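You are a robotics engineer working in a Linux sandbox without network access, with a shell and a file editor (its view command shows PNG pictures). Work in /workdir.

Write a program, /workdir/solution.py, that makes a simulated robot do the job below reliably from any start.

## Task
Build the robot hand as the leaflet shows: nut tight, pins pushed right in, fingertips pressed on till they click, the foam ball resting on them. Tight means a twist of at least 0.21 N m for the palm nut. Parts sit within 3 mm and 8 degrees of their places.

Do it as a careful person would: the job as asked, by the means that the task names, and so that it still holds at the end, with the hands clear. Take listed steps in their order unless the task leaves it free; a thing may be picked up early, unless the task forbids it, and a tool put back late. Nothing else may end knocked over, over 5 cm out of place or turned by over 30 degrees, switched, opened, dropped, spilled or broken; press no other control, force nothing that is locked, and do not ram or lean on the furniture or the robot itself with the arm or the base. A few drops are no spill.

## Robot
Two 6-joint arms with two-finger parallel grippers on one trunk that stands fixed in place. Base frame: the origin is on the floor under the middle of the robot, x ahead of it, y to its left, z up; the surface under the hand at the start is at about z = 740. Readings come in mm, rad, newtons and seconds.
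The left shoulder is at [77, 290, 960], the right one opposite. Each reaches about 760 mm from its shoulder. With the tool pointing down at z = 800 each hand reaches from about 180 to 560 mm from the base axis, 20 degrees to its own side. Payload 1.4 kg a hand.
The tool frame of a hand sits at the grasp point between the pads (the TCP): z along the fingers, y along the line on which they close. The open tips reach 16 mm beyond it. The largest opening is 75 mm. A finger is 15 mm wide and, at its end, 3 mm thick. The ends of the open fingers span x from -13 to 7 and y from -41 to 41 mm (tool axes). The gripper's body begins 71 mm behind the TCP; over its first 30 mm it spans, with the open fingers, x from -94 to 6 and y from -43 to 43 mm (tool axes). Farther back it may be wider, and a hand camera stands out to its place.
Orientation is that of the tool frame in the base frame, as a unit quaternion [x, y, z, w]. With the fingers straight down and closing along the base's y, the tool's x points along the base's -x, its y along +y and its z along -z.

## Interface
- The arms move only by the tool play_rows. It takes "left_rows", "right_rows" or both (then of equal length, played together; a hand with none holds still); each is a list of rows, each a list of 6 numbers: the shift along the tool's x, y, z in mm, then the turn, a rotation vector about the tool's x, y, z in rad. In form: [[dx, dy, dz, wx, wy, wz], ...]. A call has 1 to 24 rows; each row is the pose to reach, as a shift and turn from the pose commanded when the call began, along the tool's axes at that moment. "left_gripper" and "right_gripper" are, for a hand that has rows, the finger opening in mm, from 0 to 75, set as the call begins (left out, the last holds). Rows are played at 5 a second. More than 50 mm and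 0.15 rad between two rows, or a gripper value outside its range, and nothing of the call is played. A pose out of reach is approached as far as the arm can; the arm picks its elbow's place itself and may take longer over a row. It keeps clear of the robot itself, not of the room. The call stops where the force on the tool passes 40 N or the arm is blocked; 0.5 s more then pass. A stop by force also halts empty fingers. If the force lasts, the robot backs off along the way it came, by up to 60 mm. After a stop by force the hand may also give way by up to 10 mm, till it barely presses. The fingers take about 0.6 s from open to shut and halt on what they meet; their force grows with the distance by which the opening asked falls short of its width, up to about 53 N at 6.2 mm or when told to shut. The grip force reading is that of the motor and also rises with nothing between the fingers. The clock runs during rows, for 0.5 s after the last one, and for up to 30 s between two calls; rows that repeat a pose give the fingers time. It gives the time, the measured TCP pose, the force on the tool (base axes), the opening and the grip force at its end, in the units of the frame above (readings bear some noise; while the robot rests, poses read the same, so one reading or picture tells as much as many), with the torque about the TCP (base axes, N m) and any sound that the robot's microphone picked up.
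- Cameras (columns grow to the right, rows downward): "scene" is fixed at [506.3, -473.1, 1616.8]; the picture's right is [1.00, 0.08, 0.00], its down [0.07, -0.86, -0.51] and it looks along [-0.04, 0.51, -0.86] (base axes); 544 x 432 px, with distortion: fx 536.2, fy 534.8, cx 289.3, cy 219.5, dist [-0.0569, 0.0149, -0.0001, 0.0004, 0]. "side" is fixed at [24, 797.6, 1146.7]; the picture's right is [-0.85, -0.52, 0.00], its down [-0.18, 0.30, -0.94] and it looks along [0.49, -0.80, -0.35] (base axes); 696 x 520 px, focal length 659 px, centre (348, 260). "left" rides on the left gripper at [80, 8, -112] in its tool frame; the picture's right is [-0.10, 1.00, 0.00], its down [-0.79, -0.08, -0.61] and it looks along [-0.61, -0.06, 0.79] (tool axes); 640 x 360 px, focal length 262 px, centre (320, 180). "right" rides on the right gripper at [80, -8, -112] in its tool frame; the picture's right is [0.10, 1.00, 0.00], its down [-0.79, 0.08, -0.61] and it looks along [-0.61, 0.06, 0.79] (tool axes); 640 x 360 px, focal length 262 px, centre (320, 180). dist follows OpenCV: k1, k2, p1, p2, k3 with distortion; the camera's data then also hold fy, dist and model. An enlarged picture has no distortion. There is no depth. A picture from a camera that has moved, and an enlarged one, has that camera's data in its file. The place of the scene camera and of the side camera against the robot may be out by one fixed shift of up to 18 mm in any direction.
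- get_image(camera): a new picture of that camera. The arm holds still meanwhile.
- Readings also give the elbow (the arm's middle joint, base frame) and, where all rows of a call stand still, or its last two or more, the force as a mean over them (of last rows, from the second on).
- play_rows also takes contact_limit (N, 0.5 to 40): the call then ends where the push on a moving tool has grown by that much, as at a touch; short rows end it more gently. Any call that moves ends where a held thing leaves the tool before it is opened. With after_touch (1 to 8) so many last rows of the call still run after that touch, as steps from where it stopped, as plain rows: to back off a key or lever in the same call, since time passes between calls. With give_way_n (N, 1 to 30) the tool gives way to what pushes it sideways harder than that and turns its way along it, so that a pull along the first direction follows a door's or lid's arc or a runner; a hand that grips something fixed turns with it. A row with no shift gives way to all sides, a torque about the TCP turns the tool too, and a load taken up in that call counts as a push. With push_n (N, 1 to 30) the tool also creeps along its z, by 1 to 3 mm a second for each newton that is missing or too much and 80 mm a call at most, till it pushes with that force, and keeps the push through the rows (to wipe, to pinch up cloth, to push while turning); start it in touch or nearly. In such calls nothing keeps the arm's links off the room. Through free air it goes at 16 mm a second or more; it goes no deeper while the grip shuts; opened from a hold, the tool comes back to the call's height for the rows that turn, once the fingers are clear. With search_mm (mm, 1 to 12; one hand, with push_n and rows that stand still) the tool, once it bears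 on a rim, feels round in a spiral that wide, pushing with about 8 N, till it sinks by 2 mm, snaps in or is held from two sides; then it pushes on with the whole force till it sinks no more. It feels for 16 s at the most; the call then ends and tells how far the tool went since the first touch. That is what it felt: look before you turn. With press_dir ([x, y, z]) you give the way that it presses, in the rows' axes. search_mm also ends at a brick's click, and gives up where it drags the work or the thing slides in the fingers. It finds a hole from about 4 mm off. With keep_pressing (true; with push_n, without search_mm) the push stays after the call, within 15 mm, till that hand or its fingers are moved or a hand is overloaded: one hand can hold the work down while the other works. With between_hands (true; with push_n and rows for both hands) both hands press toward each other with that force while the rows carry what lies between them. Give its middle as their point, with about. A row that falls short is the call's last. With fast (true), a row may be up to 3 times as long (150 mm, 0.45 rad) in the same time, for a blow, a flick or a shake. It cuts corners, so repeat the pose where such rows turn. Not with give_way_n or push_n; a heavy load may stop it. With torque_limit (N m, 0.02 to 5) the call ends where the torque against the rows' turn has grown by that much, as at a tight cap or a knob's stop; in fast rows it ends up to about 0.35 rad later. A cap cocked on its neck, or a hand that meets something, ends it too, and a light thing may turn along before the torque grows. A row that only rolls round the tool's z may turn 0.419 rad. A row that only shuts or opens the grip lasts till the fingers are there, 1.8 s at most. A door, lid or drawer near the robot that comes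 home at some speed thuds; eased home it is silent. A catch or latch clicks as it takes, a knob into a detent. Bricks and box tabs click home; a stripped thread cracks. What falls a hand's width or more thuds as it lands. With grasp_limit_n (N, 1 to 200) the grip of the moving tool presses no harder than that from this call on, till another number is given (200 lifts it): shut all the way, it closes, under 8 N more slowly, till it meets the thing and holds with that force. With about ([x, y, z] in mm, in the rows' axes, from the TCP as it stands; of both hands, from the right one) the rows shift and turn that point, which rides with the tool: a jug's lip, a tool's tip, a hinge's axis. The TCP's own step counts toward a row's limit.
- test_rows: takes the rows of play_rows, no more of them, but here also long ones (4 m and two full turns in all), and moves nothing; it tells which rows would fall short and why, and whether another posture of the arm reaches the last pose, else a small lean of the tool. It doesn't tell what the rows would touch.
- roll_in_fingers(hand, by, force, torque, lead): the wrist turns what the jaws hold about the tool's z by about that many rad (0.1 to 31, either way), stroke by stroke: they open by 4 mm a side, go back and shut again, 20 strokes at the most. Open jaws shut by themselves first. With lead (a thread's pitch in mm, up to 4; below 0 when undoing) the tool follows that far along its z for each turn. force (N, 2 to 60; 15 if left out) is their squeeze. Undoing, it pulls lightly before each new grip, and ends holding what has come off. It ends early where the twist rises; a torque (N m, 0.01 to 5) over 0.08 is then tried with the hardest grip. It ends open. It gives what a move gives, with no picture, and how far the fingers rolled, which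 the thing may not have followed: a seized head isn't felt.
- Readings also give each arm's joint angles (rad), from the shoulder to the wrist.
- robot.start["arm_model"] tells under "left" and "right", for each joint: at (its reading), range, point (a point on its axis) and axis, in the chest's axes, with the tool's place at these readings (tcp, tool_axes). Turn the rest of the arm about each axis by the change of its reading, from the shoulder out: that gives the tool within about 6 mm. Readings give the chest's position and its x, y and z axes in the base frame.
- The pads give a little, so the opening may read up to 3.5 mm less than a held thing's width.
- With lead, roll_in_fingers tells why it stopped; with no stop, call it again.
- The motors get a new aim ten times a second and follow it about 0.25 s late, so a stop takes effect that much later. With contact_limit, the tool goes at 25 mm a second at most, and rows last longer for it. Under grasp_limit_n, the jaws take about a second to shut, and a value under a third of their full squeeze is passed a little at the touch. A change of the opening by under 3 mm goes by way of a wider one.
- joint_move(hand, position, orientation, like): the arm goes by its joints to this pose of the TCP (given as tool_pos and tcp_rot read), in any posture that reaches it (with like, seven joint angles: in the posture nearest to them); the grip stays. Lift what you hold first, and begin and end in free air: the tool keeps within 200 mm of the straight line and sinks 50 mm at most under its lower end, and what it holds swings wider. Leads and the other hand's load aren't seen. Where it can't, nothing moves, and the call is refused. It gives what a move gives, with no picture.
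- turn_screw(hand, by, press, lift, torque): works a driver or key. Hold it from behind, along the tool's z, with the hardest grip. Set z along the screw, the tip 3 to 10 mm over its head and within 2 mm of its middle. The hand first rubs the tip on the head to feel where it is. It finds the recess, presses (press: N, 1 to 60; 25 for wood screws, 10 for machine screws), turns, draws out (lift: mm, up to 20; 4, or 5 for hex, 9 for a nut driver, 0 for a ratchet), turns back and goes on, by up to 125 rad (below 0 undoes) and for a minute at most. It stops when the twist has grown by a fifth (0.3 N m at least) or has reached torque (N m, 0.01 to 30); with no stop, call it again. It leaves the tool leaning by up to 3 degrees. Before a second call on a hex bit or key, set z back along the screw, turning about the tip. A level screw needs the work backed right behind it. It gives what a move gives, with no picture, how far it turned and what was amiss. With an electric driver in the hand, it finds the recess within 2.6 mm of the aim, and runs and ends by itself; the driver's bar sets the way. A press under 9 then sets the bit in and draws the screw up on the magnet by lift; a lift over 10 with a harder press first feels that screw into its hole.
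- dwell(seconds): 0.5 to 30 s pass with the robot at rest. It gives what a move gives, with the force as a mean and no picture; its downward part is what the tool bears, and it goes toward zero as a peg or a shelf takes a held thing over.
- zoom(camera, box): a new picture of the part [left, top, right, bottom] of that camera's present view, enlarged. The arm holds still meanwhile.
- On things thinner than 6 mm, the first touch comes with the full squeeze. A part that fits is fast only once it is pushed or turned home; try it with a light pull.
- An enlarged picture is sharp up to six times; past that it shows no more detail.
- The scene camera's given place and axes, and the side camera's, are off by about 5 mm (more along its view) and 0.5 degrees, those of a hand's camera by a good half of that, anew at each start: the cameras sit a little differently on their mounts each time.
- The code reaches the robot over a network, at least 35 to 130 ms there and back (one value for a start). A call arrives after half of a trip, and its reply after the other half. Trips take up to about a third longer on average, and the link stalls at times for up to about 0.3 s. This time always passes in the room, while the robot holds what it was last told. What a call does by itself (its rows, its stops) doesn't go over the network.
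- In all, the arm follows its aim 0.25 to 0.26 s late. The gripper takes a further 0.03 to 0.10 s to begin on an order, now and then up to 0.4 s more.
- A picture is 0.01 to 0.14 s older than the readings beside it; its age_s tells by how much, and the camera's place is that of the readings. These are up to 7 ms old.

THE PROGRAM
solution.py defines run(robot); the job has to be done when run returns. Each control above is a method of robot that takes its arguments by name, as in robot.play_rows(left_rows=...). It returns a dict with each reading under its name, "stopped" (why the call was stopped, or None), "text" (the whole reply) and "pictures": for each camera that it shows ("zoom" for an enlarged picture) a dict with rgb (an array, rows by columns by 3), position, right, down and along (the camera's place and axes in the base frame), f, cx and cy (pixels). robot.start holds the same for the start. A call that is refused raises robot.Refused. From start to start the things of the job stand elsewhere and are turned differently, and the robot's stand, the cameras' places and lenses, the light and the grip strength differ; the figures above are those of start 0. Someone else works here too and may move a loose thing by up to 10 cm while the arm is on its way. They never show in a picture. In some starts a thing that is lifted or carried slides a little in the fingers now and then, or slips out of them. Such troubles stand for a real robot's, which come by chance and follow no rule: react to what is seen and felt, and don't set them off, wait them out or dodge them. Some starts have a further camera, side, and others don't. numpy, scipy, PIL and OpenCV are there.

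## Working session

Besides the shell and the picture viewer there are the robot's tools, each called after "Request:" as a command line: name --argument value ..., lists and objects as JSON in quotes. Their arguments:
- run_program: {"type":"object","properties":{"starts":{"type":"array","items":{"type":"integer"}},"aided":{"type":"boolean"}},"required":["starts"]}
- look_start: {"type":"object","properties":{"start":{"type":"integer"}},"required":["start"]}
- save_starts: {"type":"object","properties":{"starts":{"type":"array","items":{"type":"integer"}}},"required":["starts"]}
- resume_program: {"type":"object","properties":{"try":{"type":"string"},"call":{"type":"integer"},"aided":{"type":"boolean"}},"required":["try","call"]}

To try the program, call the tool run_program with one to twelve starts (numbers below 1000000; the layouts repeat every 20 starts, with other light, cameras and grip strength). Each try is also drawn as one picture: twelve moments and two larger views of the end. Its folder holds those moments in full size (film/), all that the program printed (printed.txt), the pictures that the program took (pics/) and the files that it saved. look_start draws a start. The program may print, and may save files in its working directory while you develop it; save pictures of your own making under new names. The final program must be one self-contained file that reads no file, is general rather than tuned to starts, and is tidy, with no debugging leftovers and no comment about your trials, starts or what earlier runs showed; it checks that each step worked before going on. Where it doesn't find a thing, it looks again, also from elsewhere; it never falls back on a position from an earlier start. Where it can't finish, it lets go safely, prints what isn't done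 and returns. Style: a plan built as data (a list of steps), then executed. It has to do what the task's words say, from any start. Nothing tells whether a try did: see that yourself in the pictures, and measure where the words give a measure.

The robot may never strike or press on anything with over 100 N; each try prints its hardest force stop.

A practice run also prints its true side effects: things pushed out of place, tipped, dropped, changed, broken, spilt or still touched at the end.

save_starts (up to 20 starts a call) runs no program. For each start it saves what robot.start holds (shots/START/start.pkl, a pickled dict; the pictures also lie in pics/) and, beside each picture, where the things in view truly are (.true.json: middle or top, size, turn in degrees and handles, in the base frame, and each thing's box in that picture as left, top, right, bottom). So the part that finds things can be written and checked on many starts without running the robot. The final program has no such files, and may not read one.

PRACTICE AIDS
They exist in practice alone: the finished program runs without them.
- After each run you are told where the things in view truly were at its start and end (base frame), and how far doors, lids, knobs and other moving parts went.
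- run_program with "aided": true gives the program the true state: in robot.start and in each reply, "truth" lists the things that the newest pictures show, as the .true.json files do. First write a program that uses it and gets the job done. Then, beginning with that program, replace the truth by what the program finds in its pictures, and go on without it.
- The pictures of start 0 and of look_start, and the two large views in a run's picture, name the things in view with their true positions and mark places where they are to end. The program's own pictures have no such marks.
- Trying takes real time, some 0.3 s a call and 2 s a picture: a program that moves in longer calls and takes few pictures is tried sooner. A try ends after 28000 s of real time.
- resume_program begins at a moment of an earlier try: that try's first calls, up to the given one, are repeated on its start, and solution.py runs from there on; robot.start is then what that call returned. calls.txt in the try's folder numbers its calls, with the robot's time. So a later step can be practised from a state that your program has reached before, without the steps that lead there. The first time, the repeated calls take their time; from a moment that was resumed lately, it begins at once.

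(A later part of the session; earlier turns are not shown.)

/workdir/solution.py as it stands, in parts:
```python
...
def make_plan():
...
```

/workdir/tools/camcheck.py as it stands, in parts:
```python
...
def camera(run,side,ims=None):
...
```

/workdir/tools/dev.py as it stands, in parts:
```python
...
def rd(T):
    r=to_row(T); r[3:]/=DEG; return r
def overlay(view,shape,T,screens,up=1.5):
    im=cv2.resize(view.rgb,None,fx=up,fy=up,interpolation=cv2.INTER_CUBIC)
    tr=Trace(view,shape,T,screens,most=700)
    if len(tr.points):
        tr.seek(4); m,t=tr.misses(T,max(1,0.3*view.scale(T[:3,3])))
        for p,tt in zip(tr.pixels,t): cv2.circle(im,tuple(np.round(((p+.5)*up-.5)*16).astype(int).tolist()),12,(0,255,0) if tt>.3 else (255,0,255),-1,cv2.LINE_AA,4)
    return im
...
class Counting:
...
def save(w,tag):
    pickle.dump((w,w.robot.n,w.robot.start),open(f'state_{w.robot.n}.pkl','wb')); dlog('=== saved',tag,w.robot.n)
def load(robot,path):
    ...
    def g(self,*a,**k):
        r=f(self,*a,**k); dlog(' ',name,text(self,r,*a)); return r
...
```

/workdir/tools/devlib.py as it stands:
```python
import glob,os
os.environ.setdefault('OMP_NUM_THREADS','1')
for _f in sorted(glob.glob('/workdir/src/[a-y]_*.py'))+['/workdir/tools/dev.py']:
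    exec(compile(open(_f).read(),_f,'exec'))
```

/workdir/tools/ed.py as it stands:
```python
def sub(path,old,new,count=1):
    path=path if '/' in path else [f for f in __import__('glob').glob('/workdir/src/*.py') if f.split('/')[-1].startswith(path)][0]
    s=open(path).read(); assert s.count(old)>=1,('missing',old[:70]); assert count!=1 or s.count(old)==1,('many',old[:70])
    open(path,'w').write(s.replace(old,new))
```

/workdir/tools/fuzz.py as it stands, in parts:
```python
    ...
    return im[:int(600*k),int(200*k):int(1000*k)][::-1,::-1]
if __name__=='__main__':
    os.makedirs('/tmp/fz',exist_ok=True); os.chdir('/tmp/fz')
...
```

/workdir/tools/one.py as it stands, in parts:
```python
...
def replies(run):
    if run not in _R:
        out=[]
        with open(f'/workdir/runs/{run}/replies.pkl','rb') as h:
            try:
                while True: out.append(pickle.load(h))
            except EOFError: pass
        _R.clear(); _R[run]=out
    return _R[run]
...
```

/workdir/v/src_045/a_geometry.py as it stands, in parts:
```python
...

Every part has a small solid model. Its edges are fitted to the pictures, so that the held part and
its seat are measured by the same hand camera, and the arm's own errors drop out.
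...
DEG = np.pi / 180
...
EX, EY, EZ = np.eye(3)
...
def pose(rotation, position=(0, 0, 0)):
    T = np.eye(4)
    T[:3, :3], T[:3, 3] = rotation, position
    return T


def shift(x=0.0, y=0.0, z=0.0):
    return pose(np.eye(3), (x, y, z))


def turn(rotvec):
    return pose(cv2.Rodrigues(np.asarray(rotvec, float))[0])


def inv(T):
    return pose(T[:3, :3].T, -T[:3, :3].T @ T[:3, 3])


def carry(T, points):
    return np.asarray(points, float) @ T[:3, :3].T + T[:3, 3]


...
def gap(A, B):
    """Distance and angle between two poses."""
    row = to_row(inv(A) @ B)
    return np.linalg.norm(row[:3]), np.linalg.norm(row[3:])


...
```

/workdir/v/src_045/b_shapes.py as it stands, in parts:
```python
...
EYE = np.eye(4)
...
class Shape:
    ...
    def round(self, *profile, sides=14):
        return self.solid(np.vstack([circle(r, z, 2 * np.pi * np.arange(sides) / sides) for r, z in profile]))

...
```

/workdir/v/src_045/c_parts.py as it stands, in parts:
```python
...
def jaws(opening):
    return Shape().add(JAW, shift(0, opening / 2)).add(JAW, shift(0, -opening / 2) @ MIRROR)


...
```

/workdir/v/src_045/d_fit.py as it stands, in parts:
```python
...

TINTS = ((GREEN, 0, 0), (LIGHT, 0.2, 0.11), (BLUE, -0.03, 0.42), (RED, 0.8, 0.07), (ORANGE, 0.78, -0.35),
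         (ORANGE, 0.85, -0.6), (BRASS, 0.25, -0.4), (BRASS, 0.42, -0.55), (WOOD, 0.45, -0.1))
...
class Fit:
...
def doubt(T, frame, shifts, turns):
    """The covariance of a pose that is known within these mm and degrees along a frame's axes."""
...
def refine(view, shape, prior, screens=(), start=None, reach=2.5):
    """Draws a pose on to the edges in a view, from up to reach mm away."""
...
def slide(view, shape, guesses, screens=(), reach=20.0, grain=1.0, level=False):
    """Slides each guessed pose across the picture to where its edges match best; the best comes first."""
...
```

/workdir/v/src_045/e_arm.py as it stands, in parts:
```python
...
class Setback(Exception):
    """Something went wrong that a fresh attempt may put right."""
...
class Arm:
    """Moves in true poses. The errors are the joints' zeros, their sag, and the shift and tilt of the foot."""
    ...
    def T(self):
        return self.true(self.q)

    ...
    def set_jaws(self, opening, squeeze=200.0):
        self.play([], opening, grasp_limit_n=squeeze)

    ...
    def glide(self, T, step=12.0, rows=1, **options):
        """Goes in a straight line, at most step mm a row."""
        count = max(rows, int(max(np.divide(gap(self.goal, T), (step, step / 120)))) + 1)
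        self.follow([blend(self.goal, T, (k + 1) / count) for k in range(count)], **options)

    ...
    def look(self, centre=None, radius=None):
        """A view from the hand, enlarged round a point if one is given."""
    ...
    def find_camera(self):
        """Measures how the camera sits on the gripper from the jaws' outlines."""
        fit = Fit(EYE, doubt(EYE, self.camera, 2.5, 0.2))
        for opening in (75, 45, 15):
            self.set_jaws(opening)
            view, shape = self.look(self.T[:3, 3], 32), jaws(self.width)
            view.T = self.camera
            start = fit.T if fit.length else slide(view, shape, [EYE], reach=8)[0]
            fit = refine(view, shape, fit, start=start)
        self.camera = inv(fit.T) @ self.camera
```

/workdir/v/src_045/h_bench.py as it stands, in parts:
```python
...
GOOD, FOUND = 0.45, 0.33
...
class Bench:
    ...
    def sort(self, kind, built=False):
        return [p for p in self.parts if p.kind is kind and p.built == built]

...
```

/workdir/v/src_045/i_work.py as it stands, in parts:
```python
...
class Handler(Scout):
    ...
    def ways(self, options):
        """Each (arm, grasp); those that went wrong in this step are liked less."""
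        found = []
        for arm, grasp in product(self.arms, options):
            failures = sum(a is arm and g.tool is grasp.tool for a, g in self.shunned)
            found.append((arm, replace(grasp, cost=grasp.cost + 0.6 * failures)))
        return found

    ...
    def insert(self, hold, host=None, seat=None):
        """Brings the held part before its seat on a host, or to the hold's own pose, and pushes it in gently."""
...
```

```bash
cd /tmp/w; grep -n "^#" /workdir/runs/045_start153/replies.txt | head -24 | cut -c1-60; grep -n "find_camera" -B6 -A8 /workdir/src/j_plan.py; cat > c3.py <<'E'
import sys; sys.path.insert(0,'/workdir/tools')
from devlib import *
def replies(run,n):
    f=open(f'/workdir/runs/{run}/replies.pkl','rb'); start=pickle.load(f); out=[]
    for _ in range(n):
        name,k,r=pickle.load(f)
        for p in r['pictures'].values(): p['rgb']=cv2.imdecode(p['rgb'],1)
        out.append((name,k,r))
    return start,out
class Replay:
    Refused=KeyError
    def __init__(s,run): s.start,s.rs=replies(run,23); s.n=0
    def __getattr__(s,name):
        def call(**k):
            nm,kk,r=s.rs[s.n]; s.n+=1; assert nm==name; return r
        return call
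if __name__=='__main__':
    import devlib
    R=Replay(sys.argv[1]); ims=[]
    _ref=devlib.refine
    def ref(view,shape,*a,**k):
        f=_ref(view,shape,*a,**k); print(rd(f.T),round(f.score,2),round(f.length),np.sqrt(np.diag(f.doubt))[:3]); ims.append(overlay(view,shape,f.T,[],1)); return f
    devlib.refine=ref
    for side in('left','right'): Arm(R,side).find_camera()
    Image.fromarray(np.vstack([np.hstack(ims[:3]),np.hstack(ims[3:])])).save('/tmp/m.png')
E
python c3.py 045_start153
```

```text
1:#1 play_rows clock: 0.8
23:#2 zoom 2.95 times; it has an f, cx and cy of its own
24:#3 play_rows clock: 1.8
46:#4 zoom 2.95 times; it has an f, cx and cy of its own
47:#5 play_rows clock: 2.9
69:#6 zoom 2.95 times; it has an f, cx and cy of its own
70:#7 play_rows clock: 3.7
92:#8 zoom 2.95 times; it has an f, cx and cy of its own
93:#9 play_rows clock: 4.8
115:#10 zoom 2.95 times; it has an f, cx and cy of its own
116:#11 play_rows clock: 5.8
138:#12 zoom 2.95 times; it has an f, cx and cy of its own
139:#13 play_rows clock: 9.9
159:#14 play_rows clock: 15.0
179:#15 zoom 2.72 times; it has an f, cx and cy of its own
180:#16 zoom 2.75 times; it has an f, cx and cy of its own
181:#17 zoom 2.73 times; it has an f, cx and cy of its own
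182:#18 zoom 2.78 times; it has an f, cx and cy of its own
183:#19 zoom 2.81 times; it has an f, cx and cy of its own
184:#20 zoom 2.78 times; it has an f, cx and cy of its own
185:#21 zoom 2.74 times; it has an f, cx and cy of its own
186:#22 zoom 2.77 times; it has an f, cx and cy of its own
187:#23 zoom 2.74 times; it has an f, cx and cy of its own
188:#24 play_rows clock: 43.1
78-
79-    def home(self, step):
80-        return self.named[step.host].T @ step.seat
81-
82-    def wake(self, step):
83-        for arm in self.arms:
84:            arm.find_camera()
85-        view = self.overview()
86-        fit = find(view, BASE, BASE.rests, self.bench.area, height=12)
87-        if fit.score > FOUND:
88-            self.scene = view.T = shift(z=TABLE - fit.T[2, 3]) @ view.T
89-        self.bench.discover(view, KINDS)
90-        self.bench.chart(view)
91-
92-    def take_bearings(self, step):
[ 1.2  0.1 -0.8 -0.   0.2  0.1] 0.81 150 [0.1 0.1 0.2]
[ 1.2  0.1 -0.8 -0.   0.2  0.1] 0.79 194 [0.1 0.  0.2]
[ 1.2  0.1 -0.8 -0.   0.2  0.1] 0.81 200 [0.1 0.  0.2]
[-1.5  0.1 -2.9 -0.   0.   0.2] 0.5 144 [0.1 0.1 0.2]
[-1.4 -0.  -2.6 -0.2  0.  -0. ] 0.15 186 [0.1 0.1 0.2]
[-1.5 -0.  -2.6 -0.2 -0.  -0. ] 0.11 189 [0.1 0.  0.2]
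```

View /tmp/m.png

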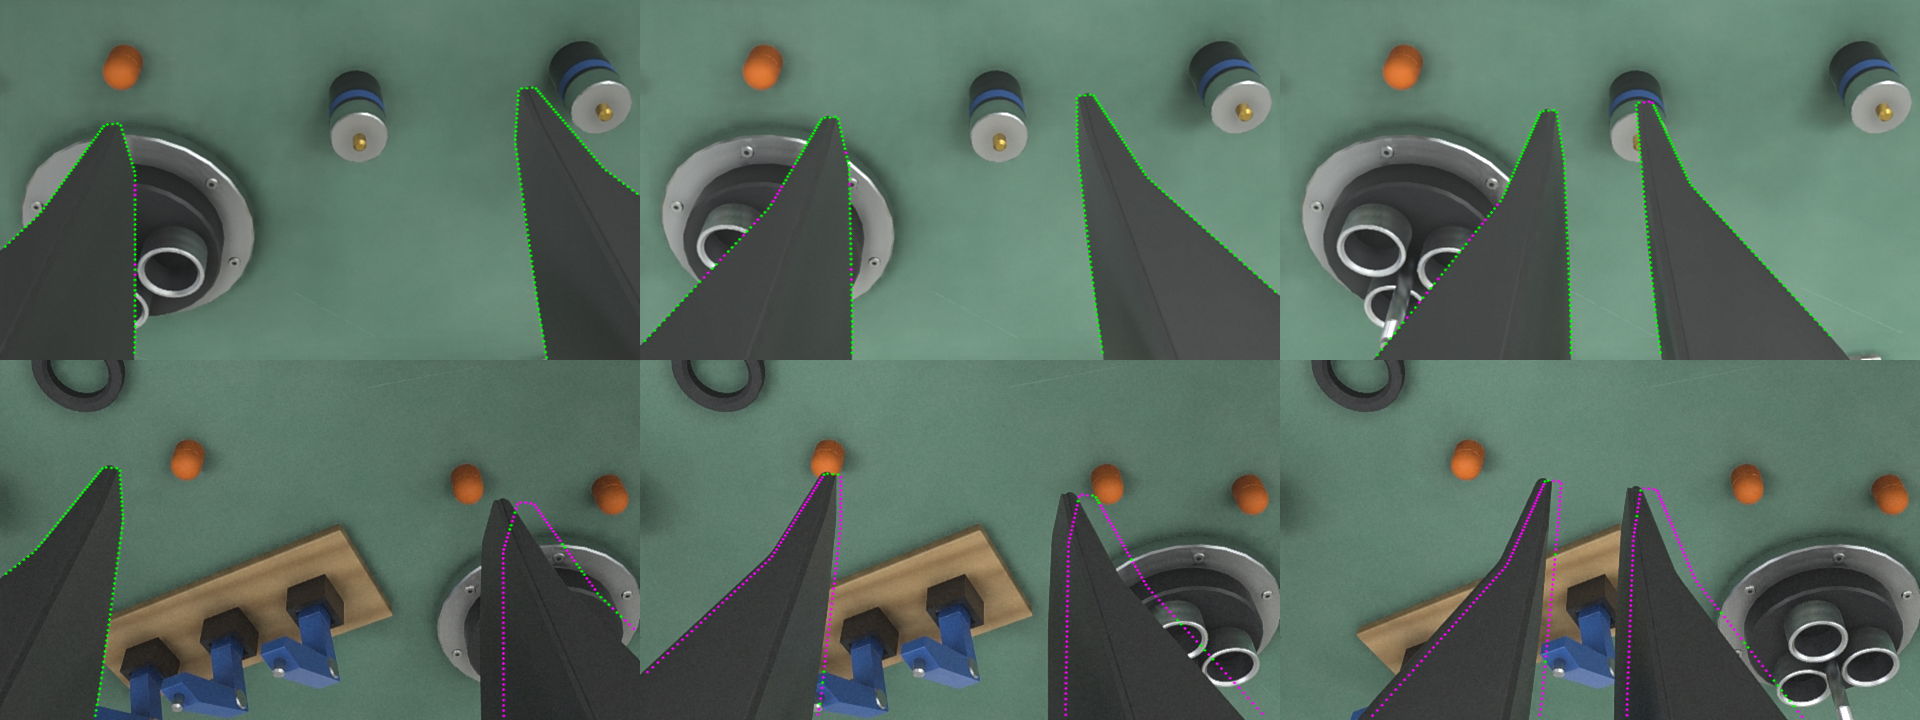

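```bash
cd /workdir; cat src/j_plan.py; cat src/h_bench.py; cat src/f_find.py
```

```text
# ---------------------------------------------------------------- where to build

ROUND = [turn(EZ * k * THIRD) for k in range(3)]
CUP, DECK, PALM, CRADLE = shift(23, 0, 30), shift(z=72), shift(z=8), shift(z=106.5)
SOCKET, EYELET = shift(53, 0, 7.2), shift(53, -15.4, 21) @ QUARTER @ FLAT


def site_costs(handler, places, yaws):
    """How awkward the job is with the wrist base at each place and yaw, and which parts are in the way there."""
    bench, arms = handler.bench, handler.arms
    decks = np.array([standing(*place, yaw) @ DECK for place in places for yaw in yaws])
    hand = np.vstack([PLATE.skin, *(carry(third @ SOCKET, FINGER.skin) for third in ROUND)])
    hull, near = gripper(40).skin(16), shift(280, 0, TABLE + 95) @ DOWN

    def seating(options, seat, out):
        homes, ways, cramped = np.array([decks @ third @ seat for third in ROUND]), list(product(arms, options)), []
        read = {arm: arm.chain.forward(arm.rough_joints(near)) @ inv(near) @ homes for arm in arms}
        for arm, grasp in ways:
            shape, tools = gripper(grasp.width + 9), (grasp.tool, shift(*out) @ grasp.tool)
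            points = np.vstack([carry(T, hull) for T in tools])
            points = points[carry(homes[0, 0], points)[:, 2] < bench.board[2] + 15]
            rear = (read[arm][:, :len(yaws), 0, :3] @ points.T).min(2, initial=0)
            clear = read[arm][..., 0, 3] + np.tile(rear, len(places)) - bench.board[0]
            fits = all(shape.distance(carry(inv(seat @ T), hand)).min() > 2 for T in tools)
            cramped.append(np.where(fits & (clear > 29), np.maximum(55 - clear, 0) ** 2 / 500, np.inf))
        return efforts(ways, homes, homes[..., :3, :3] @ out) + cramped

    def picking(part):
        radius, height = (72, 115) if part.kind in (MOTOR, PLATE, NUT) else (84, 200)
        source = handler.source(part)
        table = np.full((len(source.ways), len(places)), np.inf)
        for way, k in np.argwhere(source.efforts < 1):
            if k % 3 == 0 or part.kind.fold < 24:
                points = carry(source.poses[k] @ source.ways[way][1].tool, hull)
                clear = cdist(places, points[points[:, 2] < TABLE + height, :2]).min(1) > radius
                table[way, clear] = np.minimum(table[way, clear], max(source.efforts[way, k], source.cost(way)))
        table[:, cdist(places, carry(part.T, part.kind.skin)[:, :2]).min(1) < 76] = np.inf
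        return table

    sockets = seating(FINGER.grasps, SOCKET, 54 * EZ)
    fingers = np.array([(np.repeat(picking(f), len(yaws), 1)[:, None] + sockets).min(0) for f in bench.sort(FINGER)])
    hops = (sockets[:, :, None] + sockets[:, None]).min(0)
    fingers = np.minimum(fingers, (fingers[:, :, None] + hops).min(1) + DETOUR)
    costs = np.min([fingers[order, range(3)].sum(0) for order in permutations(range(3))], axis=0)
    costs += seating(PIN.grasps, EYELET, 58 * EZ).min(0).sum(0)
    costs += np.minimum(seating(CLAMPS, EYELET, FINGER.hover * EX).min(0), 3).sum(0) / 2
    nuts = decks[::len(yaws), None] @ PALM @ NUT.turns
    strokes = efforts([(arm, NUT.grasps[0]) for arm in arms], nuts, (NUT.hover + 20) * EZ)
    sweep = np.isfinite(strokes).sum(2).max(0)
    blocked = {p: np.isinf(picking(p).min(0)) for p in bench.parts if p.kind not in (BASE, FINGER)}
    extra = np.where(sweep > 8, 0.15 * np.maximum(15 - sweep, 0), np.inf) + 0.2 * sum(blocked.values())
    costs = costs.reshape(len(places), -1)
    nudged = np.minimum(np.maximum(np.roll(costs, 1, 1), np.roll(costs, -1, 1)), costs + 8)
    return 0.6 * costs + 0.4 * nudged + extra[:, None], blocked


# ---------------------------------------------------------------- the job

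@dataclass(eq=False)
class Step:
    """An action of the Builder. Most concern a named part of a kind, which has its seat on a named host."""
    text: str
    action: callable
    name: str = None
    kind: Kind = None
    host: str = None
    seat: np.ndarray = None


class Builder(Handler):
    ATTEMPTS = 9

    def __init__(self, robot, plan):
        super().__init__(robot)
        self.plan, self.todo, self.named = plan, list(plan), {}

    def home(self, step):
        return self.named[step.host].T @ step.seat

    def wake(self, step):
        for arm in self.arms:
            arm.find_camera()
        view = self.overview()
        fit = find(view, BASE, BASE.rests, self.bench.area, height=12)
        if fit.score > FOUND:
            self.scene = view.T = shift(z=TABLE - fit.T[2, 3]) @ view.T
        self.bench.discover(view, KINDS)
        self.bench.chart(view)

    def take_bearings(self, step):
        self.muster([BASE])
        base = self.named[BASE.name] = self.bench.base
        base.T = standing(*base.centre[:2], heading(base.T[:3, 0]))
        for arm in sorted(self.arms, key=lambda a: a not in self.out):
            self.calibrate(arm)

    def count_parts(self, step):
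        self.muster(KINDS)

    def bring_in(self, base):
        """Slides the wrist base nearer if it stands where it is too heavy for an arm to lift."""
        if np.linalg.norm(self.nearest_foot(base) - base.centre[:2]) > LIFTING_REACH:
            lane = min(self.lanes(base), key=lambda option: option[0], default=None)
            if lane:
                self.tow(base, *lane[1:])

    def set_base(self, step):
        """Stands the wrist base where both arms can work all round it, and clears that place first."""
        self.muster(KINDS)
        bench, base = self.bench, self.bench.base
        self.bring_in(base)
        places = GRID[::7, ::7][bench.margin[::7, ::7] > 78]
        reach = np.linalg.norm(places - self.nearest_foot(base), axis=1)
        places = np.vstack([base.T[:2, 3], places[(places[:, 0] > 300) & (reach < 500)]])
        yaws = heading(base.T[:3, 0]) + np.arange(0, THIRD, 10 * DEG)
        costs, blocked = site_costs(self, places, yaws)
        middle = np.mean([part.centre[:2] for part in bench.parts], axis=0)
        costs += 0.001 * cdist(places, places[:1]) + (cdist(places, [middle]) / 500) ** 2
        costs[0, 0] -= 0.4
        place, yaw = np.unravel_index(costs.argmin(), costs.shape)
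        site = standing(*places[place], yaws[yaw])
        for part in (p for p in blocked if blocked[p][place]):
            self.put_aside(part, reserved=[balls(carry(site, Shape().round((82, 0), (82, 190)).skin(12)), 2)])
        if place or yaw:
            target = partial(Site, self.ways(BASE.grasps), site @ BASE.turns, EZ * BASE.hover)
            self.put_down(self.fetch(base, lambda part: target(bench.cloud(part))))

    def target(self, step, part, rest=None):
        """The holds on a part in its seat. A pin may go in turned any way, but rather with a flat on top."""
        home, kind, ways = self.home(step), step.kind, self.ways((rest or part.rest).grasps)
        turns = NUT.turns if kind is PIN else kind.turns
        site = Site(ways, home @ turns, home[:3, 2] * (kind.depth + 30), self.bench.cloud(part))
        site.efforts += 0.7 * (np.arange(len(turns)) * kind.fold % len(turns) > 0)
        return site

    def cost(self, step, part):
        return transfer(self.source(part), self.target(step, part))[0]

    def detour(self, step, part, stop):
        """The cost if a finger is first stood in the socket of a later step and gripped anew there."""
        if step.kind is not FINGER or stop is step:
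            return np.inf
        return self.cost(stop, part) + transfer(*(self.target(s, part, UPRIGHT) for s in (stop, step)))[0] + DETOUR

    def alike(self, step):
        return [s for s in self.todo if s.kind is step.kind and s.action is step.action]

    def allot(self, steps):
        """The least cost of doing like steps with the loose parts, and the part for the first of them."""
        self.muster([steps[0].kind])
        parts = self.bench.sort(steps[0].kind)
        costs = np.array([[min(self.cost(s, p), self.detour(s, p, steps[-1]), 9) for s in steps] for p in parts])
        seated = [gap(p.T, self.home(steps[0]))[0] < 20 for p in parts]
        costs[:, 0] = np.where(seated, -99, 1.01 * costs[:, 0])
        total, order = min((costs[order, range(len(steps))].sum(), order) for order in permutations(range(len(parts))))
        return total, parts[order[0]]

    def number_sockets(self, step):
        """Lets that socket come last which serves best as a stop for the other fingers."""
        steps, plate = [s for s in self.todo if s.kind is FINGER], self.named[PLATE.name]
        plate.T = plate.T @ ROUND[np.argmin([self.allot(steps[k:] + steps[:k])[0] for k in range(3)])]

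    def mount_finger(self, step):
        """Mounts a finger, by way of a free socket if it has fallen or if no one grasp serves."""
        if step.name in self.named:
            return self.mount(step)
        self.muster([FINGER])
        free = [s for s in self.alike(step) if all(gap(p.T, self.home(s))[0] > 20 for p in self.bench.sort(FINGER))]
        for part in (p for p in self.bench.sort(FINGER) if p.rest is not UPRIGHT):
            source = self.source(part)
            if source.choice():
                self.lodge(min(free, key=lambda s: self.journey(part, source, self.target(s, part))[0]), part)
            else:
                self.unblock(part)
            return self.mount_finger(step)
        part = self.allot(self.alike(step))[1]
        stop = min(free, key=partial(self.detour, step, part), default=step)
        if self.detour(step, part, stop) < self.cost(step, part):
            self.lodge(stop, part)
        self.mount(step, part)

    def lodge(self, step, part):
        """Stands a finger in the socket of a step for the time being."""
        try:
            self.mount(step, part)
        finally:
            self.named.pop(step.name, part).built = False

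    def mount(self, step, part=None):
        """Puts a part in its seat, and looks whether it is there."""
        if step.name not in self.named:
            part = part or self.allot(self.alike(step))[1]
            self.stand_up(part)
            hold = self.fetch(part, partial(self.target, step))
            self.insert(hold, self.named[step.host], step.seat)
            arm = hold.arm
            part.T, part.built, arm.held, self.named[step.name] = arm.T @ arm.grip.T, True, None, part
            arm.back_off()
        if step.kind is not TIP and self.offset(step) > step.kind.stages[-1][1] + 1:
            self.named.pop(step.name).built = False
            raise Setback(f"the {step.name} is not in its seat")

    def offset(self, step):
        part = self.named[step.name]
        return self.inspect((self.out or self.arms)[0], part, nearest_like(part.kind, self.home(step), part.T))

    def tighten(self, step):
        nut = self.named[step.name]
        source = self.source(nut, NUT.grasps[:1])
        ways = [way for way in range(len(source.ways)) if source.best(way)]
        if not ways:
            raise Setback("no hand gets at the nut")
        hold = source.best(max(ways, key=lambda way: np.isfinite(source.efforts[way]).sum()))
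        self.reach_for(nut, replace(hold, opening=36))
        self.screw(hold.arm, nut, max((inv(self.home(step)) @ nut.T)[2, 3], 0))
        hold.arm.retreat = shift(z=hold.hover) @ hold.arm.T
        hold.arm.back_off()
        if self.offset(step) > 1.5:
            raise Setback("the nut is not down on the plate")

    def clamp(self, step):
        """Squeezes a pin right in, with one jaw on its head and one behind its socket."""
        pin = self.named[step.name]
        hold = Site(self.ways(CLAMPS), self.home(step)[None], EZ * FINGER.hover, self.bench.cloud(pin)).choice()
        if hold:
            self.reach_for(pin, replace(hold, opening=75))
            hold.arm.set_jaws(0)
            beyond, hold.arm.clear = hold.arm.width - CLAMPED, hold.opening
            hold.arm.back_off()
            if abs(beyond) < 0.7:
                pin.T = nearest_like(PIN, self.home(step), pin.T)
                return
        if self.offset(step) > (0.5 if hold else 1.5):
            raise Setback(f"the {step.name} is not right in")

    def withdraw(self, step):
        for arm in self.arms:
            self.park(arm)

    def recover(self, setback):
        """Gets the hands clear and empty, and looks for what has gone astray."""
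        for arm in self.arms:
            if arm.held and arm.width < 4:
                setback, arm.held = Astray("dropped", arm.held), None
                setback.part.T = arm.T
            arm.back_off()
        if isinstance(setback, Astray) and setback.part.built:
            if len(self.bench.built) == 1:
                self.todo[:] = [s for s in self.plan if s in self.todo or s.kind is BASE]
            self.search(self.bench.rediscover, setback.part.centre if all(a.sightings for a in self.arms) else None)
        if isinstance(setback, Astray) and not setback.part.built:
            self.bench.parts = [p for p in self.bench.parts if p is not setback.part]
            self.muster([setback.part.kind], setback.part.centre)
        elif self.way:
            self.shunned.append(self.way)
        for arm in self.arms:
            if arm.held:
                self.put_back(arm)

    def work(self):
        """Does the steps in turn, each again after a setback; gives the last setback if one cannot be done."""
        setback, failed = None, []
        while self.todo and failed.count(self.todo[0]) < self.ATTEMPTS:
            try:
                if setback:
                    self.recover(setback)
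                self.todo[0].action(self, self.todo[0])
                self.todo, self.shunned, setback = self.todo[1:], [], None
            except Exception as error:
                print(f"{self.todo[0].text}: {error}")
                setback, failed = error, [*failed, self.todo[0]]
        return setback


def make_plan():
    def mounting(name, kind, host, seat, action=Builder.mount):
        return Step(f"put the {name} on the {host}", action, name, kind, host, seat)

    thirds = list(zip(("first", "second", "third"), ROUND))
    nut = mounting(NUT.name, NUT, PLATE.name, PALM)
    pins = [mounting(f"{nth} pin", PIN, PLATE.name, third @ EYELET) for nth, third in thirds]
    return [
        Step("look over the table", Builder.wake),
        Step("take the arms' bearings", Builder.take_bearings),
        Step("count the parts", Builder.count_parts),
        Step("stand the wrist base within reach", Builder.set_base, kind=BASE),
        Step("take the arms' bearings there", Builder.take_bearings, kind=BASE),
        *(mounting(f"{nth} motor", MOTOR, BASE.name, third @ CUP) for nth, third in thirds),
        mounting(PLATE.name, PLATE, BASE.name, DECK),
        nut,
        replace(nut, text="tighten the palm nut", action=Builder.tighten),
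        Step("number the sockets", Builder.number_sockets),
        *(mounting(f"{nth} finger", FINGER, PLATE.name, third @ SOCKET, Builder.mount_finger) for nth, third in thirds),
        *(s for pin in pins for s in (pin, replace(pin, text=f"push the {pin.name} right in", action=Builder.clamp))),
        *(mounting(f"{nth} fingertip", TIP, f"{nth} finger", PEG) for nth, _ in thirds),
        mounting(BALL.name, BALL, PLATE.name, CRADLE),
        Step("take the hands away", Builder.withdraw),
    ]


def run(robot):
    builder = Builder(robot, make_plan())
    setback = builder.work()
    if builder.todo:
        for action in (builder.recover, builder.withdraw):
            with suppress(Exception):
                action(setback)
        print("Not done: " + "; ".join(step.text for step in builder.todo))
    else:
        print("The hand is built.")


# ---------------------------------------------------------------- what lies on the table

GOOD, FOUND = 0.45, 0.33


@dataclass(eq=False)
class Part:
    kind: Kind
    T: np.ndarray
    built: bool = False

    @property
    def centre(self):
        return carry(self.T, self.kind.middle)

    @property
    def rest(self):
        return self.kind.rest(self.T)

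    @property
    def rolls(self):
        return self.kind.fold > 3 and abs(self.T[2, 2]) < 0.5


def joined(parts):
    """One shape of several parts, in the frame of the first."""
    shape = Shape()
    for part in parts:
        shape.add(part.kind.shape, inv(parts[0].T) @ part.T)
    return shape


def balls(centres, radius):
    return np.c_[centres, np.full(len(centres), float(radius))]


def inland(mask):
    """How far each cell lies inside a mask."""
    return CELL * cv2.distanceTransform(np.uint8(mask), cv2.DIST_L2, 5)


def enclosed(mask):
    cells = np.uint8(mask)
    return cv2.fillConvexPoly(cells, cv2.convexHull(cv2.findNonZero(cells)), 1) > 0 if mask.any() else mask


def largest(mask):
    labels = cv2.connectedComponents(np.uint8(mask))[1]
    return mask & (labels == np.bincount(labels[mask], minlength=1).argmax())


class Bench:
    """Keeps the places of the parts, of the free table and of the things round them."""

    def __init__(self, arms):
        self.parts, self.margin = [], np.zeros(GRID.shape[:2])
        feet = np.array([arm.chain.points[0] for arm in arms])
        self.area = np.linalg.norm(GRID[:, :, None] - feet[:, :2], axis=3).min(2) < 830
        self.board = feet.mean(0) + BOARD
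        board = self.board + corners((-80, -30), np.arange(-380, 381, 20), (-30, -85))
        self.fixtures = np.vstack([balls(board, 30), *(balls(feet + EZ * rise, 56) for rise in (10, 60, 110))])

    def sort(self, kind, built=False):
        return [p for p in self.parts if p.kind is kind and p.built == built]

    def missing(self, kind):
        return kind.count - sum(p.kind is kind for p in self.parts)

    @property
    def base(self):
        return self.sort(BASE, built=True)[0]

    @property
    def built(self):
        return [p for p in self.parts if p.built]

    @property
    def body(self):
        """The wrist base and the parts that sit on it without play."""
        return [p for kind in (BASE, MOTOR, PLATE, NUT, PIN) for p in self.sort(kind, built=True)]

    def extent(self):
        """The middle and the radius of what is built."""
        top = joined([self.base, *self.built]).points()[:, 2].max()
        return carry(self.base.T, EZ * 0.45 * top), np.hypot(55, 0.45 * top)

    def move(self, part, T):
        """Gives a part a new pose; what is built together moves together."""
        change = from_row(to_row(T @ inv(part.T)))
        for other in self.built if part.built else [part]:
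            other.T = change @ other.T

    def cloud(self, *without):
        skins = [balls(carry(p.T, p.kind.skin), 0 if p.built else 2) for p in self.parts if p not in without]
        return np.vstack([self.fixtures, *skins])

    def screens(self, view, centre, radius, *without):
        """The shapes of the parts that may stand before a ball of this radius."""
        sight = unit(view.T[:3, 3] - centre)
        found = []
        for part in self.parts:
            apart = part.centre - centre - max((part.centre - centre) @ sight, 0) * sight
            if np.linalg.norm(apart) < radius + part.kind.radius:
                found += holders(part.kind, part.T)
                if part not in without:
                    found.append(Shape().add(part.kind.shape, part.T, 1.5 if part.kind is FINGER and part.built else 0))
        return found

    def measure(self, arm, view, parts, prior, reach=2.5, guesses=None):
        """Fits some parts as one body to a view from a hand; gives the pose of the first."""
        if parts[0].kind is FINGER:
            view = view.only((view.colours == BLUE) | shadow(view, TIP.shape, prior.T @ PEG @ shift(z=-5)))
        shape = joined(parts)
        points = carry(prior.T, shape.points())
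        radius = np.linalg.norm(points - points.mean(0), axis=1).max()
        screens = [*self.screens(view, points.mean(0), radius, *parts), Shape().add(jaws(arm.width), arm.T)]
        fits = [refine(view, shape, prior, screens)]
        if reach > 2.5:
            grain = 0.5 + radius / 100
            starts = slide(view, shape, guesses or [prior.T], screens, reach, grain, level=parts[0] is not arm.held)
            fits += [refine(view, shape, prior, screens, start, 3 * grain) for start in starts[:2 + len(starts) // 8]]
        return max(fits, key=lambda fit: fit.merit - 0.05 * gap(fit.T, prior.T)[0])

    def discover(self, view, kinds, tumbled=False):
        """Looks all over a view for the parts that are missing; tells whether all are found."""
        for part in self.parts:
            view.colours[shadow(view, part.kind.shape, part.T, 3)] = KNOWN
        for kind in kinds:
            while self.missing(kind):
                screens = [Shape().add(p.kind.shape, p.T) for p in self.parts if p.kind.radius > 24]
                fit = find(view, kind, kind.rests if tumbled else kind.rests[:1], self.area, screens)
                if fit.score < FOUND:
                    break
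                view.colours[shadow(view, kind.shape, fit.T, 1)] = KNOWN
                part = Part(kind, fit.T, kind is BASE)
                if all(np.linalg.norm(p.centre - part.centre) > 15 for p in self.sort(kind)):
                    self.parts.append(part)
        return not any(map(self.missing, kinds))

    def rediscover(self, view):
        """Looks all over a view for what is built."""
        shape = joined([self.base, *(p for p in self.built if p.kind is not BASE)])
        whole = replace(BASE, shape=shape, fold=1, gloss=0.25)
        fit = find(view, whole, whole.rests, self.area)
        if fit.score > FOUND:
            self.move(self.base, fit.T)
        return fit.score > FOUND

    def chart(self, view):
        """Maps the free table, the leaflet that leans back on it and the yellow bin."""
        for part in self.parts:
            view.colours[shadow(view, part.kind.shape, part.T, 4)] = DARK if part.kind in (FINGER, BALL) else GREEN

        def patches(colour, size):
            cells = np.uint8(from_above(view, view.colours == colour, TABLE) > 0.5)
            cells = cv2.morphologyEx(cells, cv2.MORPH_CLOSE, np.ones((size, size)))
            return cv2.morphologyEx(cells, cv2.MORPH_OPEN, np.ones((size + 4, size + 4))) > 0

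        free = largest(patches(GREEN, 3))
        covered = (inland(enclosed(free)) > 15) & ~free & (np.linalg.norm(GRID, axis=2) > 520)
        leaflet = largest(patches(LIGHT, 9) & covered) * np.minimum(1.9 * inland(~free), 340)
        columns = np.dstack([GRID, np.maximum(leaflet, patches(BRASS, 9) * 130)])[::4, ::4].reshape(-1, 3)
        stacks = [(x, y, TABLE + z) for x, y, high in columns for z in np.arange(high, max(high - 50, 0), -14)]
        self.fixtures = np.vstack([self.fixtures, balls(np.reshape(stacks, (-1, 3)), 7)])
        self.margin, self.area = inland(free), self.area & (free | ~enclosed(leaflet > 0))

    def free_places(self, radius, cloud):
        """Places on the table with this much room round them."""
        places = GRID[::7, ::7][self.margin[::7, ::7] > radius]
        return places[(cdist(places, cloud[::3, :2]) - cloud[::3, 3]).min(1) > radius]


# ---------------------------------------------------------------- finding parts anywhere in a picture

CELL = 3.0
GRID = np.moveaxis(np.mgrid[140:950:CELL, -600:750:CELL], 0, -1)


def shadow(view, shape, T=EYE, swell=0.0):
    """The pixels that a shape covers, with a rim of swell mm."""
    mask = np.zeros(view.rgb.shape[:2], np.uint8)
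    for _, points in shape.solids:
        hull = cv2.convexHull(np.int32(np.clip(view.project(carry(T, points)), -2e4, 2e4).round()))
        cv2.fillConvexPoly(mask, hull, 1)
        if swell:
            cv2.polylines(mask, [hull], True, 1, int(np.clip(2 * swell * view.scale(carry(T, points[0])), 1, 99)))
    return mask > 0


def from_above(view, mask, z):
    """A mask of pixels as it falls on the cells of a level plane."""
    pixels = view.project(np.dstack([GRID, np.full(GRID.shape[:2], z)]))
    return sample(np.float32(mask), pixels) * view.holds(pixels)


def spots(view, kind, z, area, count=12):
    """The places on a level where patches of a part's colours and size stand out from the table."""
    inner = from_above(view, np.isin(view.colours, list(kind.colours)), z)
    outer = from_above(view, np.isin(view.colours, (GREEN, WOOD, KNOWN)), z)
    size = min(kind.radius, 1.3 * np.sqrt(len(kind.skin))) / CELL
    strength = area * cv2.GaussianBlur(inner, (0, 0), 0.45 * size) * cv2.GaussianBlur(outer, (0, 0), 1.3 * size) ** 2
    for _ in range(count):
        cell = np.unravel_index(strength.argmax(), strength.shape)
        if strength[cell] < 0.02:
            return
        yield np.r_[GRID[cell], z]
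        strength[np.linalg.norm(GRID - GRID[cell], axis=2) < size * CELL] = 0


def likeness(view, kind, T):
    """How well the colours in and round a part's outline agree with this pose."""
    body, seen = shadow(view, kind.shape, T), view.colours != KNOWN
    for cover in holders(kind, T):
        seen &= ~shadow(view, cover)
    inside, rim = view.colours[body & seen], view.colours[shadow(view, kind.shape, T, 6) & ~body & seen]
    if len(inside) <= 0.3 * body.sum() or not len(rim) or not view.holds(view.project(carry(T, kind.middle))):
        return 0.0
    coloured = min(1, *(np.mean(inside == colour) / least for colour, least in kind.colours.items() if least))
    filled = min(1, np.mean(inside != GREEN) / (1 - kind.gloss))
    return coloured * filled ** 2 * np.sqrt(1 - np.isin(rim, list(kind.colours)).mean())


def holders(kind, T):
    """The rack's holder, for a finger that stands in one."""
    return [Shape().add(HOLDER, T)] if kind is FINGER and T[2, 2] > 0.9 and T[2, 3] < TABLE + 20 else []


def find(view, kind, rests, area, screens=(), height=2.0):
    """The best match on an area of the table for a part that rests in one of these ways."""
    best = Fit(EYE, None)
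    for rest in rests:
        for place in spots(view, kind, TABLE + carry(rest.T, kind.middle)[2], area):
            near = view.crop(place, 1.5 * kind.radius + 8)
            grain = max(0.5 + kind.radius / 60, 0.8 / view.scale(place))
            guesses = kind.resting(rest, place, 8 * DEG)
            poses = slide(near, kind.shape, guesses, screens, 5 + 0.5 * kind.radius, grain, level=True)
            ranks = [likeness(near, kind, T) * 0.985 ** k for k, T in enumerate(poses)]
            for T in (poses[k] for k in np.argsort(ranks)[:-4:-1] if ranks[k] > max(0.25, best.score)):
                prior = Fit(T, doubt(T, shift(*place), (10, 10, height), (height / 3, height / 3, 10)))
                fit = refine(near, kind.shape, prior, [*screens, *holders(kind, T)], reach=3 * grain)
                fit.score *= likeness(near, kind, fit.T)
                best = max(best, fit, key=lambda f: f.score)
    return best
```

```bash
cd /workdir; diff -rq src v/src_045; cd /tmp/w; cat > c4.py <<'E'
from c3 import *
import devlib
_ref=devlib.refine; S=[]
def ref(*a,**k):
    f=_ref(*a,**k); S.append(f); return f
devlib.refine=ref
out={}
for d in sorted(glob.glob('/workdir/runs/0[234]*_*/replies.pkl')):
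    run=d.split('/')[-2]
    try:
        R=Replay(run)
        if R.start['clock']>1: continue
        for side in('left','right'):
            a=Arm(R,side); c0=a.camera; a.find_camera(); out[run,side]=(a.camera,S[-1].score,(inv(c0)@a.camera)[:3,3])
    except Exception as e: print(run,repr(e)[:60])
pickle.dump(out,open(sys.argv[1],'wb'))
sc=np.array([v[1] for v in out.values()]); o=np.array([v[2] for v in out.values()])
print(len(out),np.round(np.sort(sc)[:10]*100),np.median(sc),o.std(0),np.abs(o).max(0))
for k,v in out.items():
    if v[1]<0.6: print(k,v[1:])
E
time python c4.py old.pkl | tail -20
```

```text
026_start45 EOFError('Ran out of input')
220 [11. 67. 73. 74. 74. 74. 74. 74. 74. 74.] 0.8520016942426756 [1.6 1.7 3.3] [5.3 5.2 8.4]
('045_start153', 'right') (np.float64(0.11034969507078755), array([ 0.5, -2.6,  1.2]))
real	0m18.559s
user	0m16.318s
sys	0m0.422s
```

```bash
cd /workdir; python - <<'E'
import sys; sys.path.insert(0,'tools')
from ed import sub
sub('e_','''        fit = Fit(EYE, doubt(EYE, self.camera, 2.5, 0.2))
        for opening in (75, 45, 15):
            self.set_jaws(opening)
            view, shape = self.look(self.T[:3, 3], 32), jaws(self.width)
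            view.T = self.camera
            start = fit.T if fit.length else slide(view, shape, [EYE], reach=8)[0]
            fit = refine(view, shape, fit, start=start)
        self.camera = inv(fit.T) @ self.camera''','''        fit = Fit(EYE, doubt(EYE, self.camera, 2.5, 0.2))
        guesses = [shift(*far * self.camera[:3, 2]) for far in range(-18, 19, 3)]
        for opening in (75, 45, 15):
            self.set_jaws(opening)
            view, shape = self.look(self.T[:3, 3], 32), jaws(self.width)
            view.T = self.camera
            starts = [fit.T] if fit.length else slide(view, shape, guesses, reach=10)
            fit = max((refine(view, shape, fit, start=T) for T in starts), key=lambda f: f.score)
        if fit.score < GOOD + 0.1:
            self.glide(self.goal @ turn(EZ * 12 * DEG))
            raise Setback(f"the {self.side} camera does not make out the jaws")
        self.camera = inv(fit.T) @ self.camera''')
sub('h_','''GOOD, FOUND = 0.45, 0.33


@dataclass(eq=False)
class Part:''','''@dataclass(eq=False)
class Part:''')
sub('d_','''TINTS = (''','''GOOD, FOUND = 0.45, 0.33
TINTS = (''')
sub('i_','''            failures = sum(a is arm and g.tool is grasp.tool for a, g in self.shunned)
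            found.append((arm, replace(grasp, cost=grasp.cost + 0.6 * failures)))''','''            dislike = sum(0.6 if g.tool is grasp.tool else 0.2 for a, g in self.shunned if a is arm)
            found.append((arm, replace(grasp, cost=grasp.cost + dislike)))''')
E
cd /tmp/w; time python c4.py new.pkl | tail; python - <<'E'
import sys; sys.path.insert(0,'/workdir/tools')
from devlib import *
a,b=pickle.load(open('old.pkl','rb')),pickle.load(open('new.pkl','rb'))
d=sorted((gap(a[k][0],b[k][0])[0],k) for k in a); print(d[-5:]); print(b['045_start153','right'][1:])
E
```

```text
026_start45 EOFError('Ran out of input')
220 [67. 73. 74. 74. 74. 74. 74. 74. 74. 75.] 0.8522850745815165 [1.6 1.7 3.4] [5.3 5.2 8.4]
[(np.float64(0.008927836725426156), ('031_start101', 'right')), (np.float64(0.009296590355206281), ('029_start62', 'right')), (np.float64(0.010377422548027999), ('029_start57', 'left')), (np.float64(0.015835822081532756), ('030_start68', 'right')), (np.float64(9.529976778374241), ('045_start153', 'right'))]
(np.float64(0.8785127116503465), array([ 2.1, -2.3, -8.2]))
real	0m38.207s
user	0m37.208s
sys	0m0.662s
```

```bash
cd /tmp/w; cat > c5.py <<'E'
from c3 import *
b=pickle.load(open('new.pkl','rb')); rng=np.random.default_rng(0); E=[]
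for run in sorted({k[0] for k in b}):
    R=Replay(run)
    for rep in range(2):
        R.n=0
        for side in('left','right'):
            a=Arm(R,side); off=rng.normal(size=3)*(3.5,3.5,7); a.camera=pose(a.camera[:3,:3],carry(b[run,side][0],off))
            try: a.find_camera(); E.append(gap(a.camera,b[run,side][0])[0])
            except Exception as e: print(run,side,off,repr(e)); break
print(len(E),np.sort(E)[-5:])
E
time python c5.py; cd /workdir; grep -n -B8 -A12 "left the tool" runs/045_start155/dev.txt | cut -c1-230 | head -60
```

```text
440 [0.1 0.1 0.1 0.1 0.1]
582-  fit 405 c840 t=1323 l wrist base+8 s=0.77 n=320 d=[-0.3  0.3 -2.5] r=[ 0.5  0.3 -0.2] z=-2.5 tilt=[ 0.3 -0.5]
583-    settle l within 1.2 calls 2 gap 0.5 lead [-1  0  4 -3  1  0]
584-=== saved after push the third pin right in t=1335 cpu=119 846
585-  fit 406 c852 t=1380 r fingertip s=0.92 n=67 d=[-1. -1.  1.] r=[ 0.2 -0.2 -5.3] z=0.9 tilt=[-0.5 -0.1]
586-    settle r within 3 calls 1 gap 1.2 lead [0 0 0 0 0 0]
587-  fit 407 c854 t=1382 r fingertip s=0.92 n=67 d=[-0.7  1.   0.2] r=[-0.  -0.2  4.9] z=1.2 tilt=[-0.7 -0.2]
588-    settle r within 1.2 calls 2 gap 0.8 lead [ 0  1  4 -2 -3 -2]
589-  pick fingertip r lean 22 open 36 cost 0.07 w=0.6 at [505.3   2.9]
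590:   call 861 play_rows stopped in row 1 (right hand): the held thing left the tool; the commanded pose is now the measured one {}
591:!!! setback the right arm stopped in row 1 (right hand): the held thing left the tool; the commanded pose is now the measured one play < sweep < fly < travel < insert < g < mount < work
592-  fit 408 c872 t=1431 r fingertip s=0.92 n=67 d=[-0.3 -1.   0.9] r=[ 0.3 -0.1  2.8] z=0.8 tilt=[-0.3 -0.2]
593-    settle r within 3 calls 2 gap 0.3 lead [-2  6 -3  1 -2 -4]
594-  fit 409 c875 t=1434 r fingertip s=0.92 n=67 d=[ 0.1 -0.5  0.3] r=[ 0.2 -0.1 -4. ] z=1.0 tilt=[-0.5 -0.4]
595-    settle r within 1.2 calls 2 gap 1.0 lead [-2  7 -1  2  1  1]
596-  pick fingertip r lean 22 open 36 cost 0.08 w=14.8 at [541.8   3.9]
597-  fit 410 c884 t=1447 r fingertip* s=0.94 n=37 d=[0.2 0.6 0.3] r=[ 1.1 -0.1 -0.1] z=199.3 tilt=[2.4 0.2]
598-  fit 411 c884 t=1447 r fingertip* s=0.95 n=37 d=[0.2 0.8 0.3] r=[ 1.8 -0.1 -0.1] z=199.2 tilt=[ 2.3 -0.5]
599-  fit 412 c885 t=1447 r wrist base+8 s=0.76 n=533 d=[-0.6  1.6  0.1] r=[0.6 0.3 0.4] z=0.1 tilt=[ 0.3 -0.6]
600-    settle r within 1.5 calls 1 gap 0.5 lead [0 0 0 0 0 0]
601-  fit 413 c887 t=1449 r fingertip* s=0.95 n=37 d=[ 0.   0.1 -0. ] r=[ 0.5 -0.  -0. ] z=187.0 tilt=[2.4 0.2]
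602-  fit 414 c887 t=1449 r fingertip* s=0.95 n=37 d=[ 0.   0.1 -0.1] r=[ 0.7 -0.1 -0. ] z=187.0 tilt=[ 2.4 -0.1]
603-  fit 415 c888 t=1449 r finger s=0.70 n=224 d=[ 0.3 -0.2 -1.3] r=[-0.3  0.5  0.5] z=79.0 tilt=[2.7 1.1]
--
623-   call 930 play_rows None {'heard': 'snap'}
624-  insert l lean 24 open 36 cost 0.54 load=[ 0.3 -0.3 -9. ] F=[0.1, -1.5, 10.3]
625-=== saved after put the second fingertip on the second finger t=1532 cpu=201 934
626-  fit 424 c937 t=1542 l fingertip s=0.87 n=65 d=[0.8 0.4 1.2] r=[0. 0. 0.] z=1.2 tilt=[ 0. -0.]
627-    settle l within 3 calls 1 gap 2.5 lead [0 0 0 0 0 0]
628-  fit 425 c939 t=1543 l fingertip s=0.90 n=64 d=[0.5 0.4 0.3] r=[-0.2  0.  -0.3] z=1.4 tilt=[0.  0.2]
629-    settle l within 1.2 calls 3 gap 0.6 lead [-6  3 -1  0  5 -4]
630-  pick fingertip l lean -0 open 36 cost 0.00 w=14.6 at [265.7 -54.2]
631:   call 947 play_rows stopped in row 7 (left hand): the held thing left the tool; the commanded pose is now the measured one {}
632:!!! setback the left arm stopped in row 7 (left hand): the held thing left the tool; the commanded pose is now the measured one play < sweep < fly < travel < insert < g < mount < work
633-  fit 426 c961 t=1578 r fingertip s=0.92 n=70 d=[-2.8 -1.5 -0.2] r=[-0.3  1.1  1.7] z=8.8 tilt=[-54.4 -18. ]
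634-  fit 427 c961 t=1578 r fingertip s=0.43 n=80 d=[2.1 0.5 0.3] r=[-0.1  0.4  0.6] z=9.8 tilt=[54.2 18.5]
635-    settle r within 3 calls 1 gap 2.3 lead [0 0 0 0 0 0]
636-  fit 428 c963 t=1580 r fingertip s=0.89 n=68 d=[ 1.1 -0.7 -0. ] r=[-0.1  0.4  0.2] z=8.7 tilt=[-54.3 -18.2]
637-    settle r within 1.2 calls 3 gap 0.8 lead [-7  2  2 -4 -2 -6]
638-!!! setback the fingertip had to be dragged within reach drag < unblock < fetch < put_aside < stand_up < mount < work
639-  fit 429 c983 t=1610 r fingertip s=0.92 n=69 d=[ 0.7 -0.7  0.5] r=[-0.4  1.2  0.7] z=8.7 tilt=[-54.5 -17.6]
640-  fit 430 c983 t=1610 r fingertip s=0.43 n=79 d=[1.8 0.  0.9] r=[-0.  -0.1 -0.1] z=10.2 tilt=[54.5 17.5]
641-    settle r within 3 calls 1 gap 2.9 lead [0 0 0 0 0 0]
642-  fit 431 c985 t=1612 r fingertip s=0.89 n=68 d=[ 0.2 -0.3  0. ] r=[-0.1  0.3  0.3] z=8.7 tilt=[-54.4 -17.9]
643-    settle r within 1.2 calls 2 gap 0.7 lead [-3  0 -2  1  3 -1]
644-!!! setback the fingertip had to be dragged within reach drag < unblock < fetch < put_aside < stand_up < mount < work
real	1m9.947s
user	1m9.052s
sys	0m0.398s
```

```bash
cd /workdir; cat src/[a-y]_*.py > solution.py; rm -rf v/src_046; cp -r src v/src_046; python -m pyflakes solution.py 2>&1 | head; python -c "import solution; print(len(solution.make_plan()))"; awk 'length>120' solution.py | wc -l; head -30 solution.py; sed -n 1,8p src/h_bench.py; cd /tmp/w; timeout 300 python /workdir/tools/fuzz.py 600 620 2>&1 | cut -c1-200 | tail -22
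```

```text
python3.13: No module named pyflakes
26
0
"""Builds the robot hand of the leaflet: motors, palm plate, nut, fingers, pins, fingertips, ball.

Every part has a small solid model. Its edges are fitted to the pictures, so that the held part and
its seat are measured by the same hand camera, and the arm's own errors drop out.
Lengths are in mm, angles in rad, poses are 4 x 4 matrices.
"""
from contextlib import suppress
from copy import copy
from dataclasses import dataclass, replace
from functools import cached_property, partial
from itertools import permutations, product

import cv2
import numpy as np
from scipy.optimize import least_squares
from scipy.spatial import ConvexHull
from scipy.spatial.distance import cdist
from scipy.spatial.transform import Rotation

TABLE = 740.0
DEG = np.pi / 180
THIRD = 2 * np.pi / 3
EX, EY, EZ = np.eye(3)


# ---------------------------------------------------------------- poses

def unit(v):
    v = np.asarray(v, float)
    return v / np.maximum(np.linalg.norm(v, axis=-1, keepdims=True), 1e-12)


# ---------------------------------------------------------------- what lies on the table

@dataclass(eq=False)
class Part:
    kind: Kind
    T: np.ndarray
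600 030_start68/state_453 ok 21 1
601 030_start68/state_489 FAIL 99 1 ['drop finger rest 2 [335. 247.]'] ['put the second finger on the palm plate: no grasp takes the finger to its place'] {}
    fetch < mount < lodge < mount_finger < work
602 029_start66/state_236 ok 10 1
603 029_start66/state_270 ok 25 2
604 029_start66/state_236 ok 7 1
605 029_start61/state_695 ok 39 0
606 034_start87/state_780 ok 15 5
607 043_start210/state_603 ok 70 4
```

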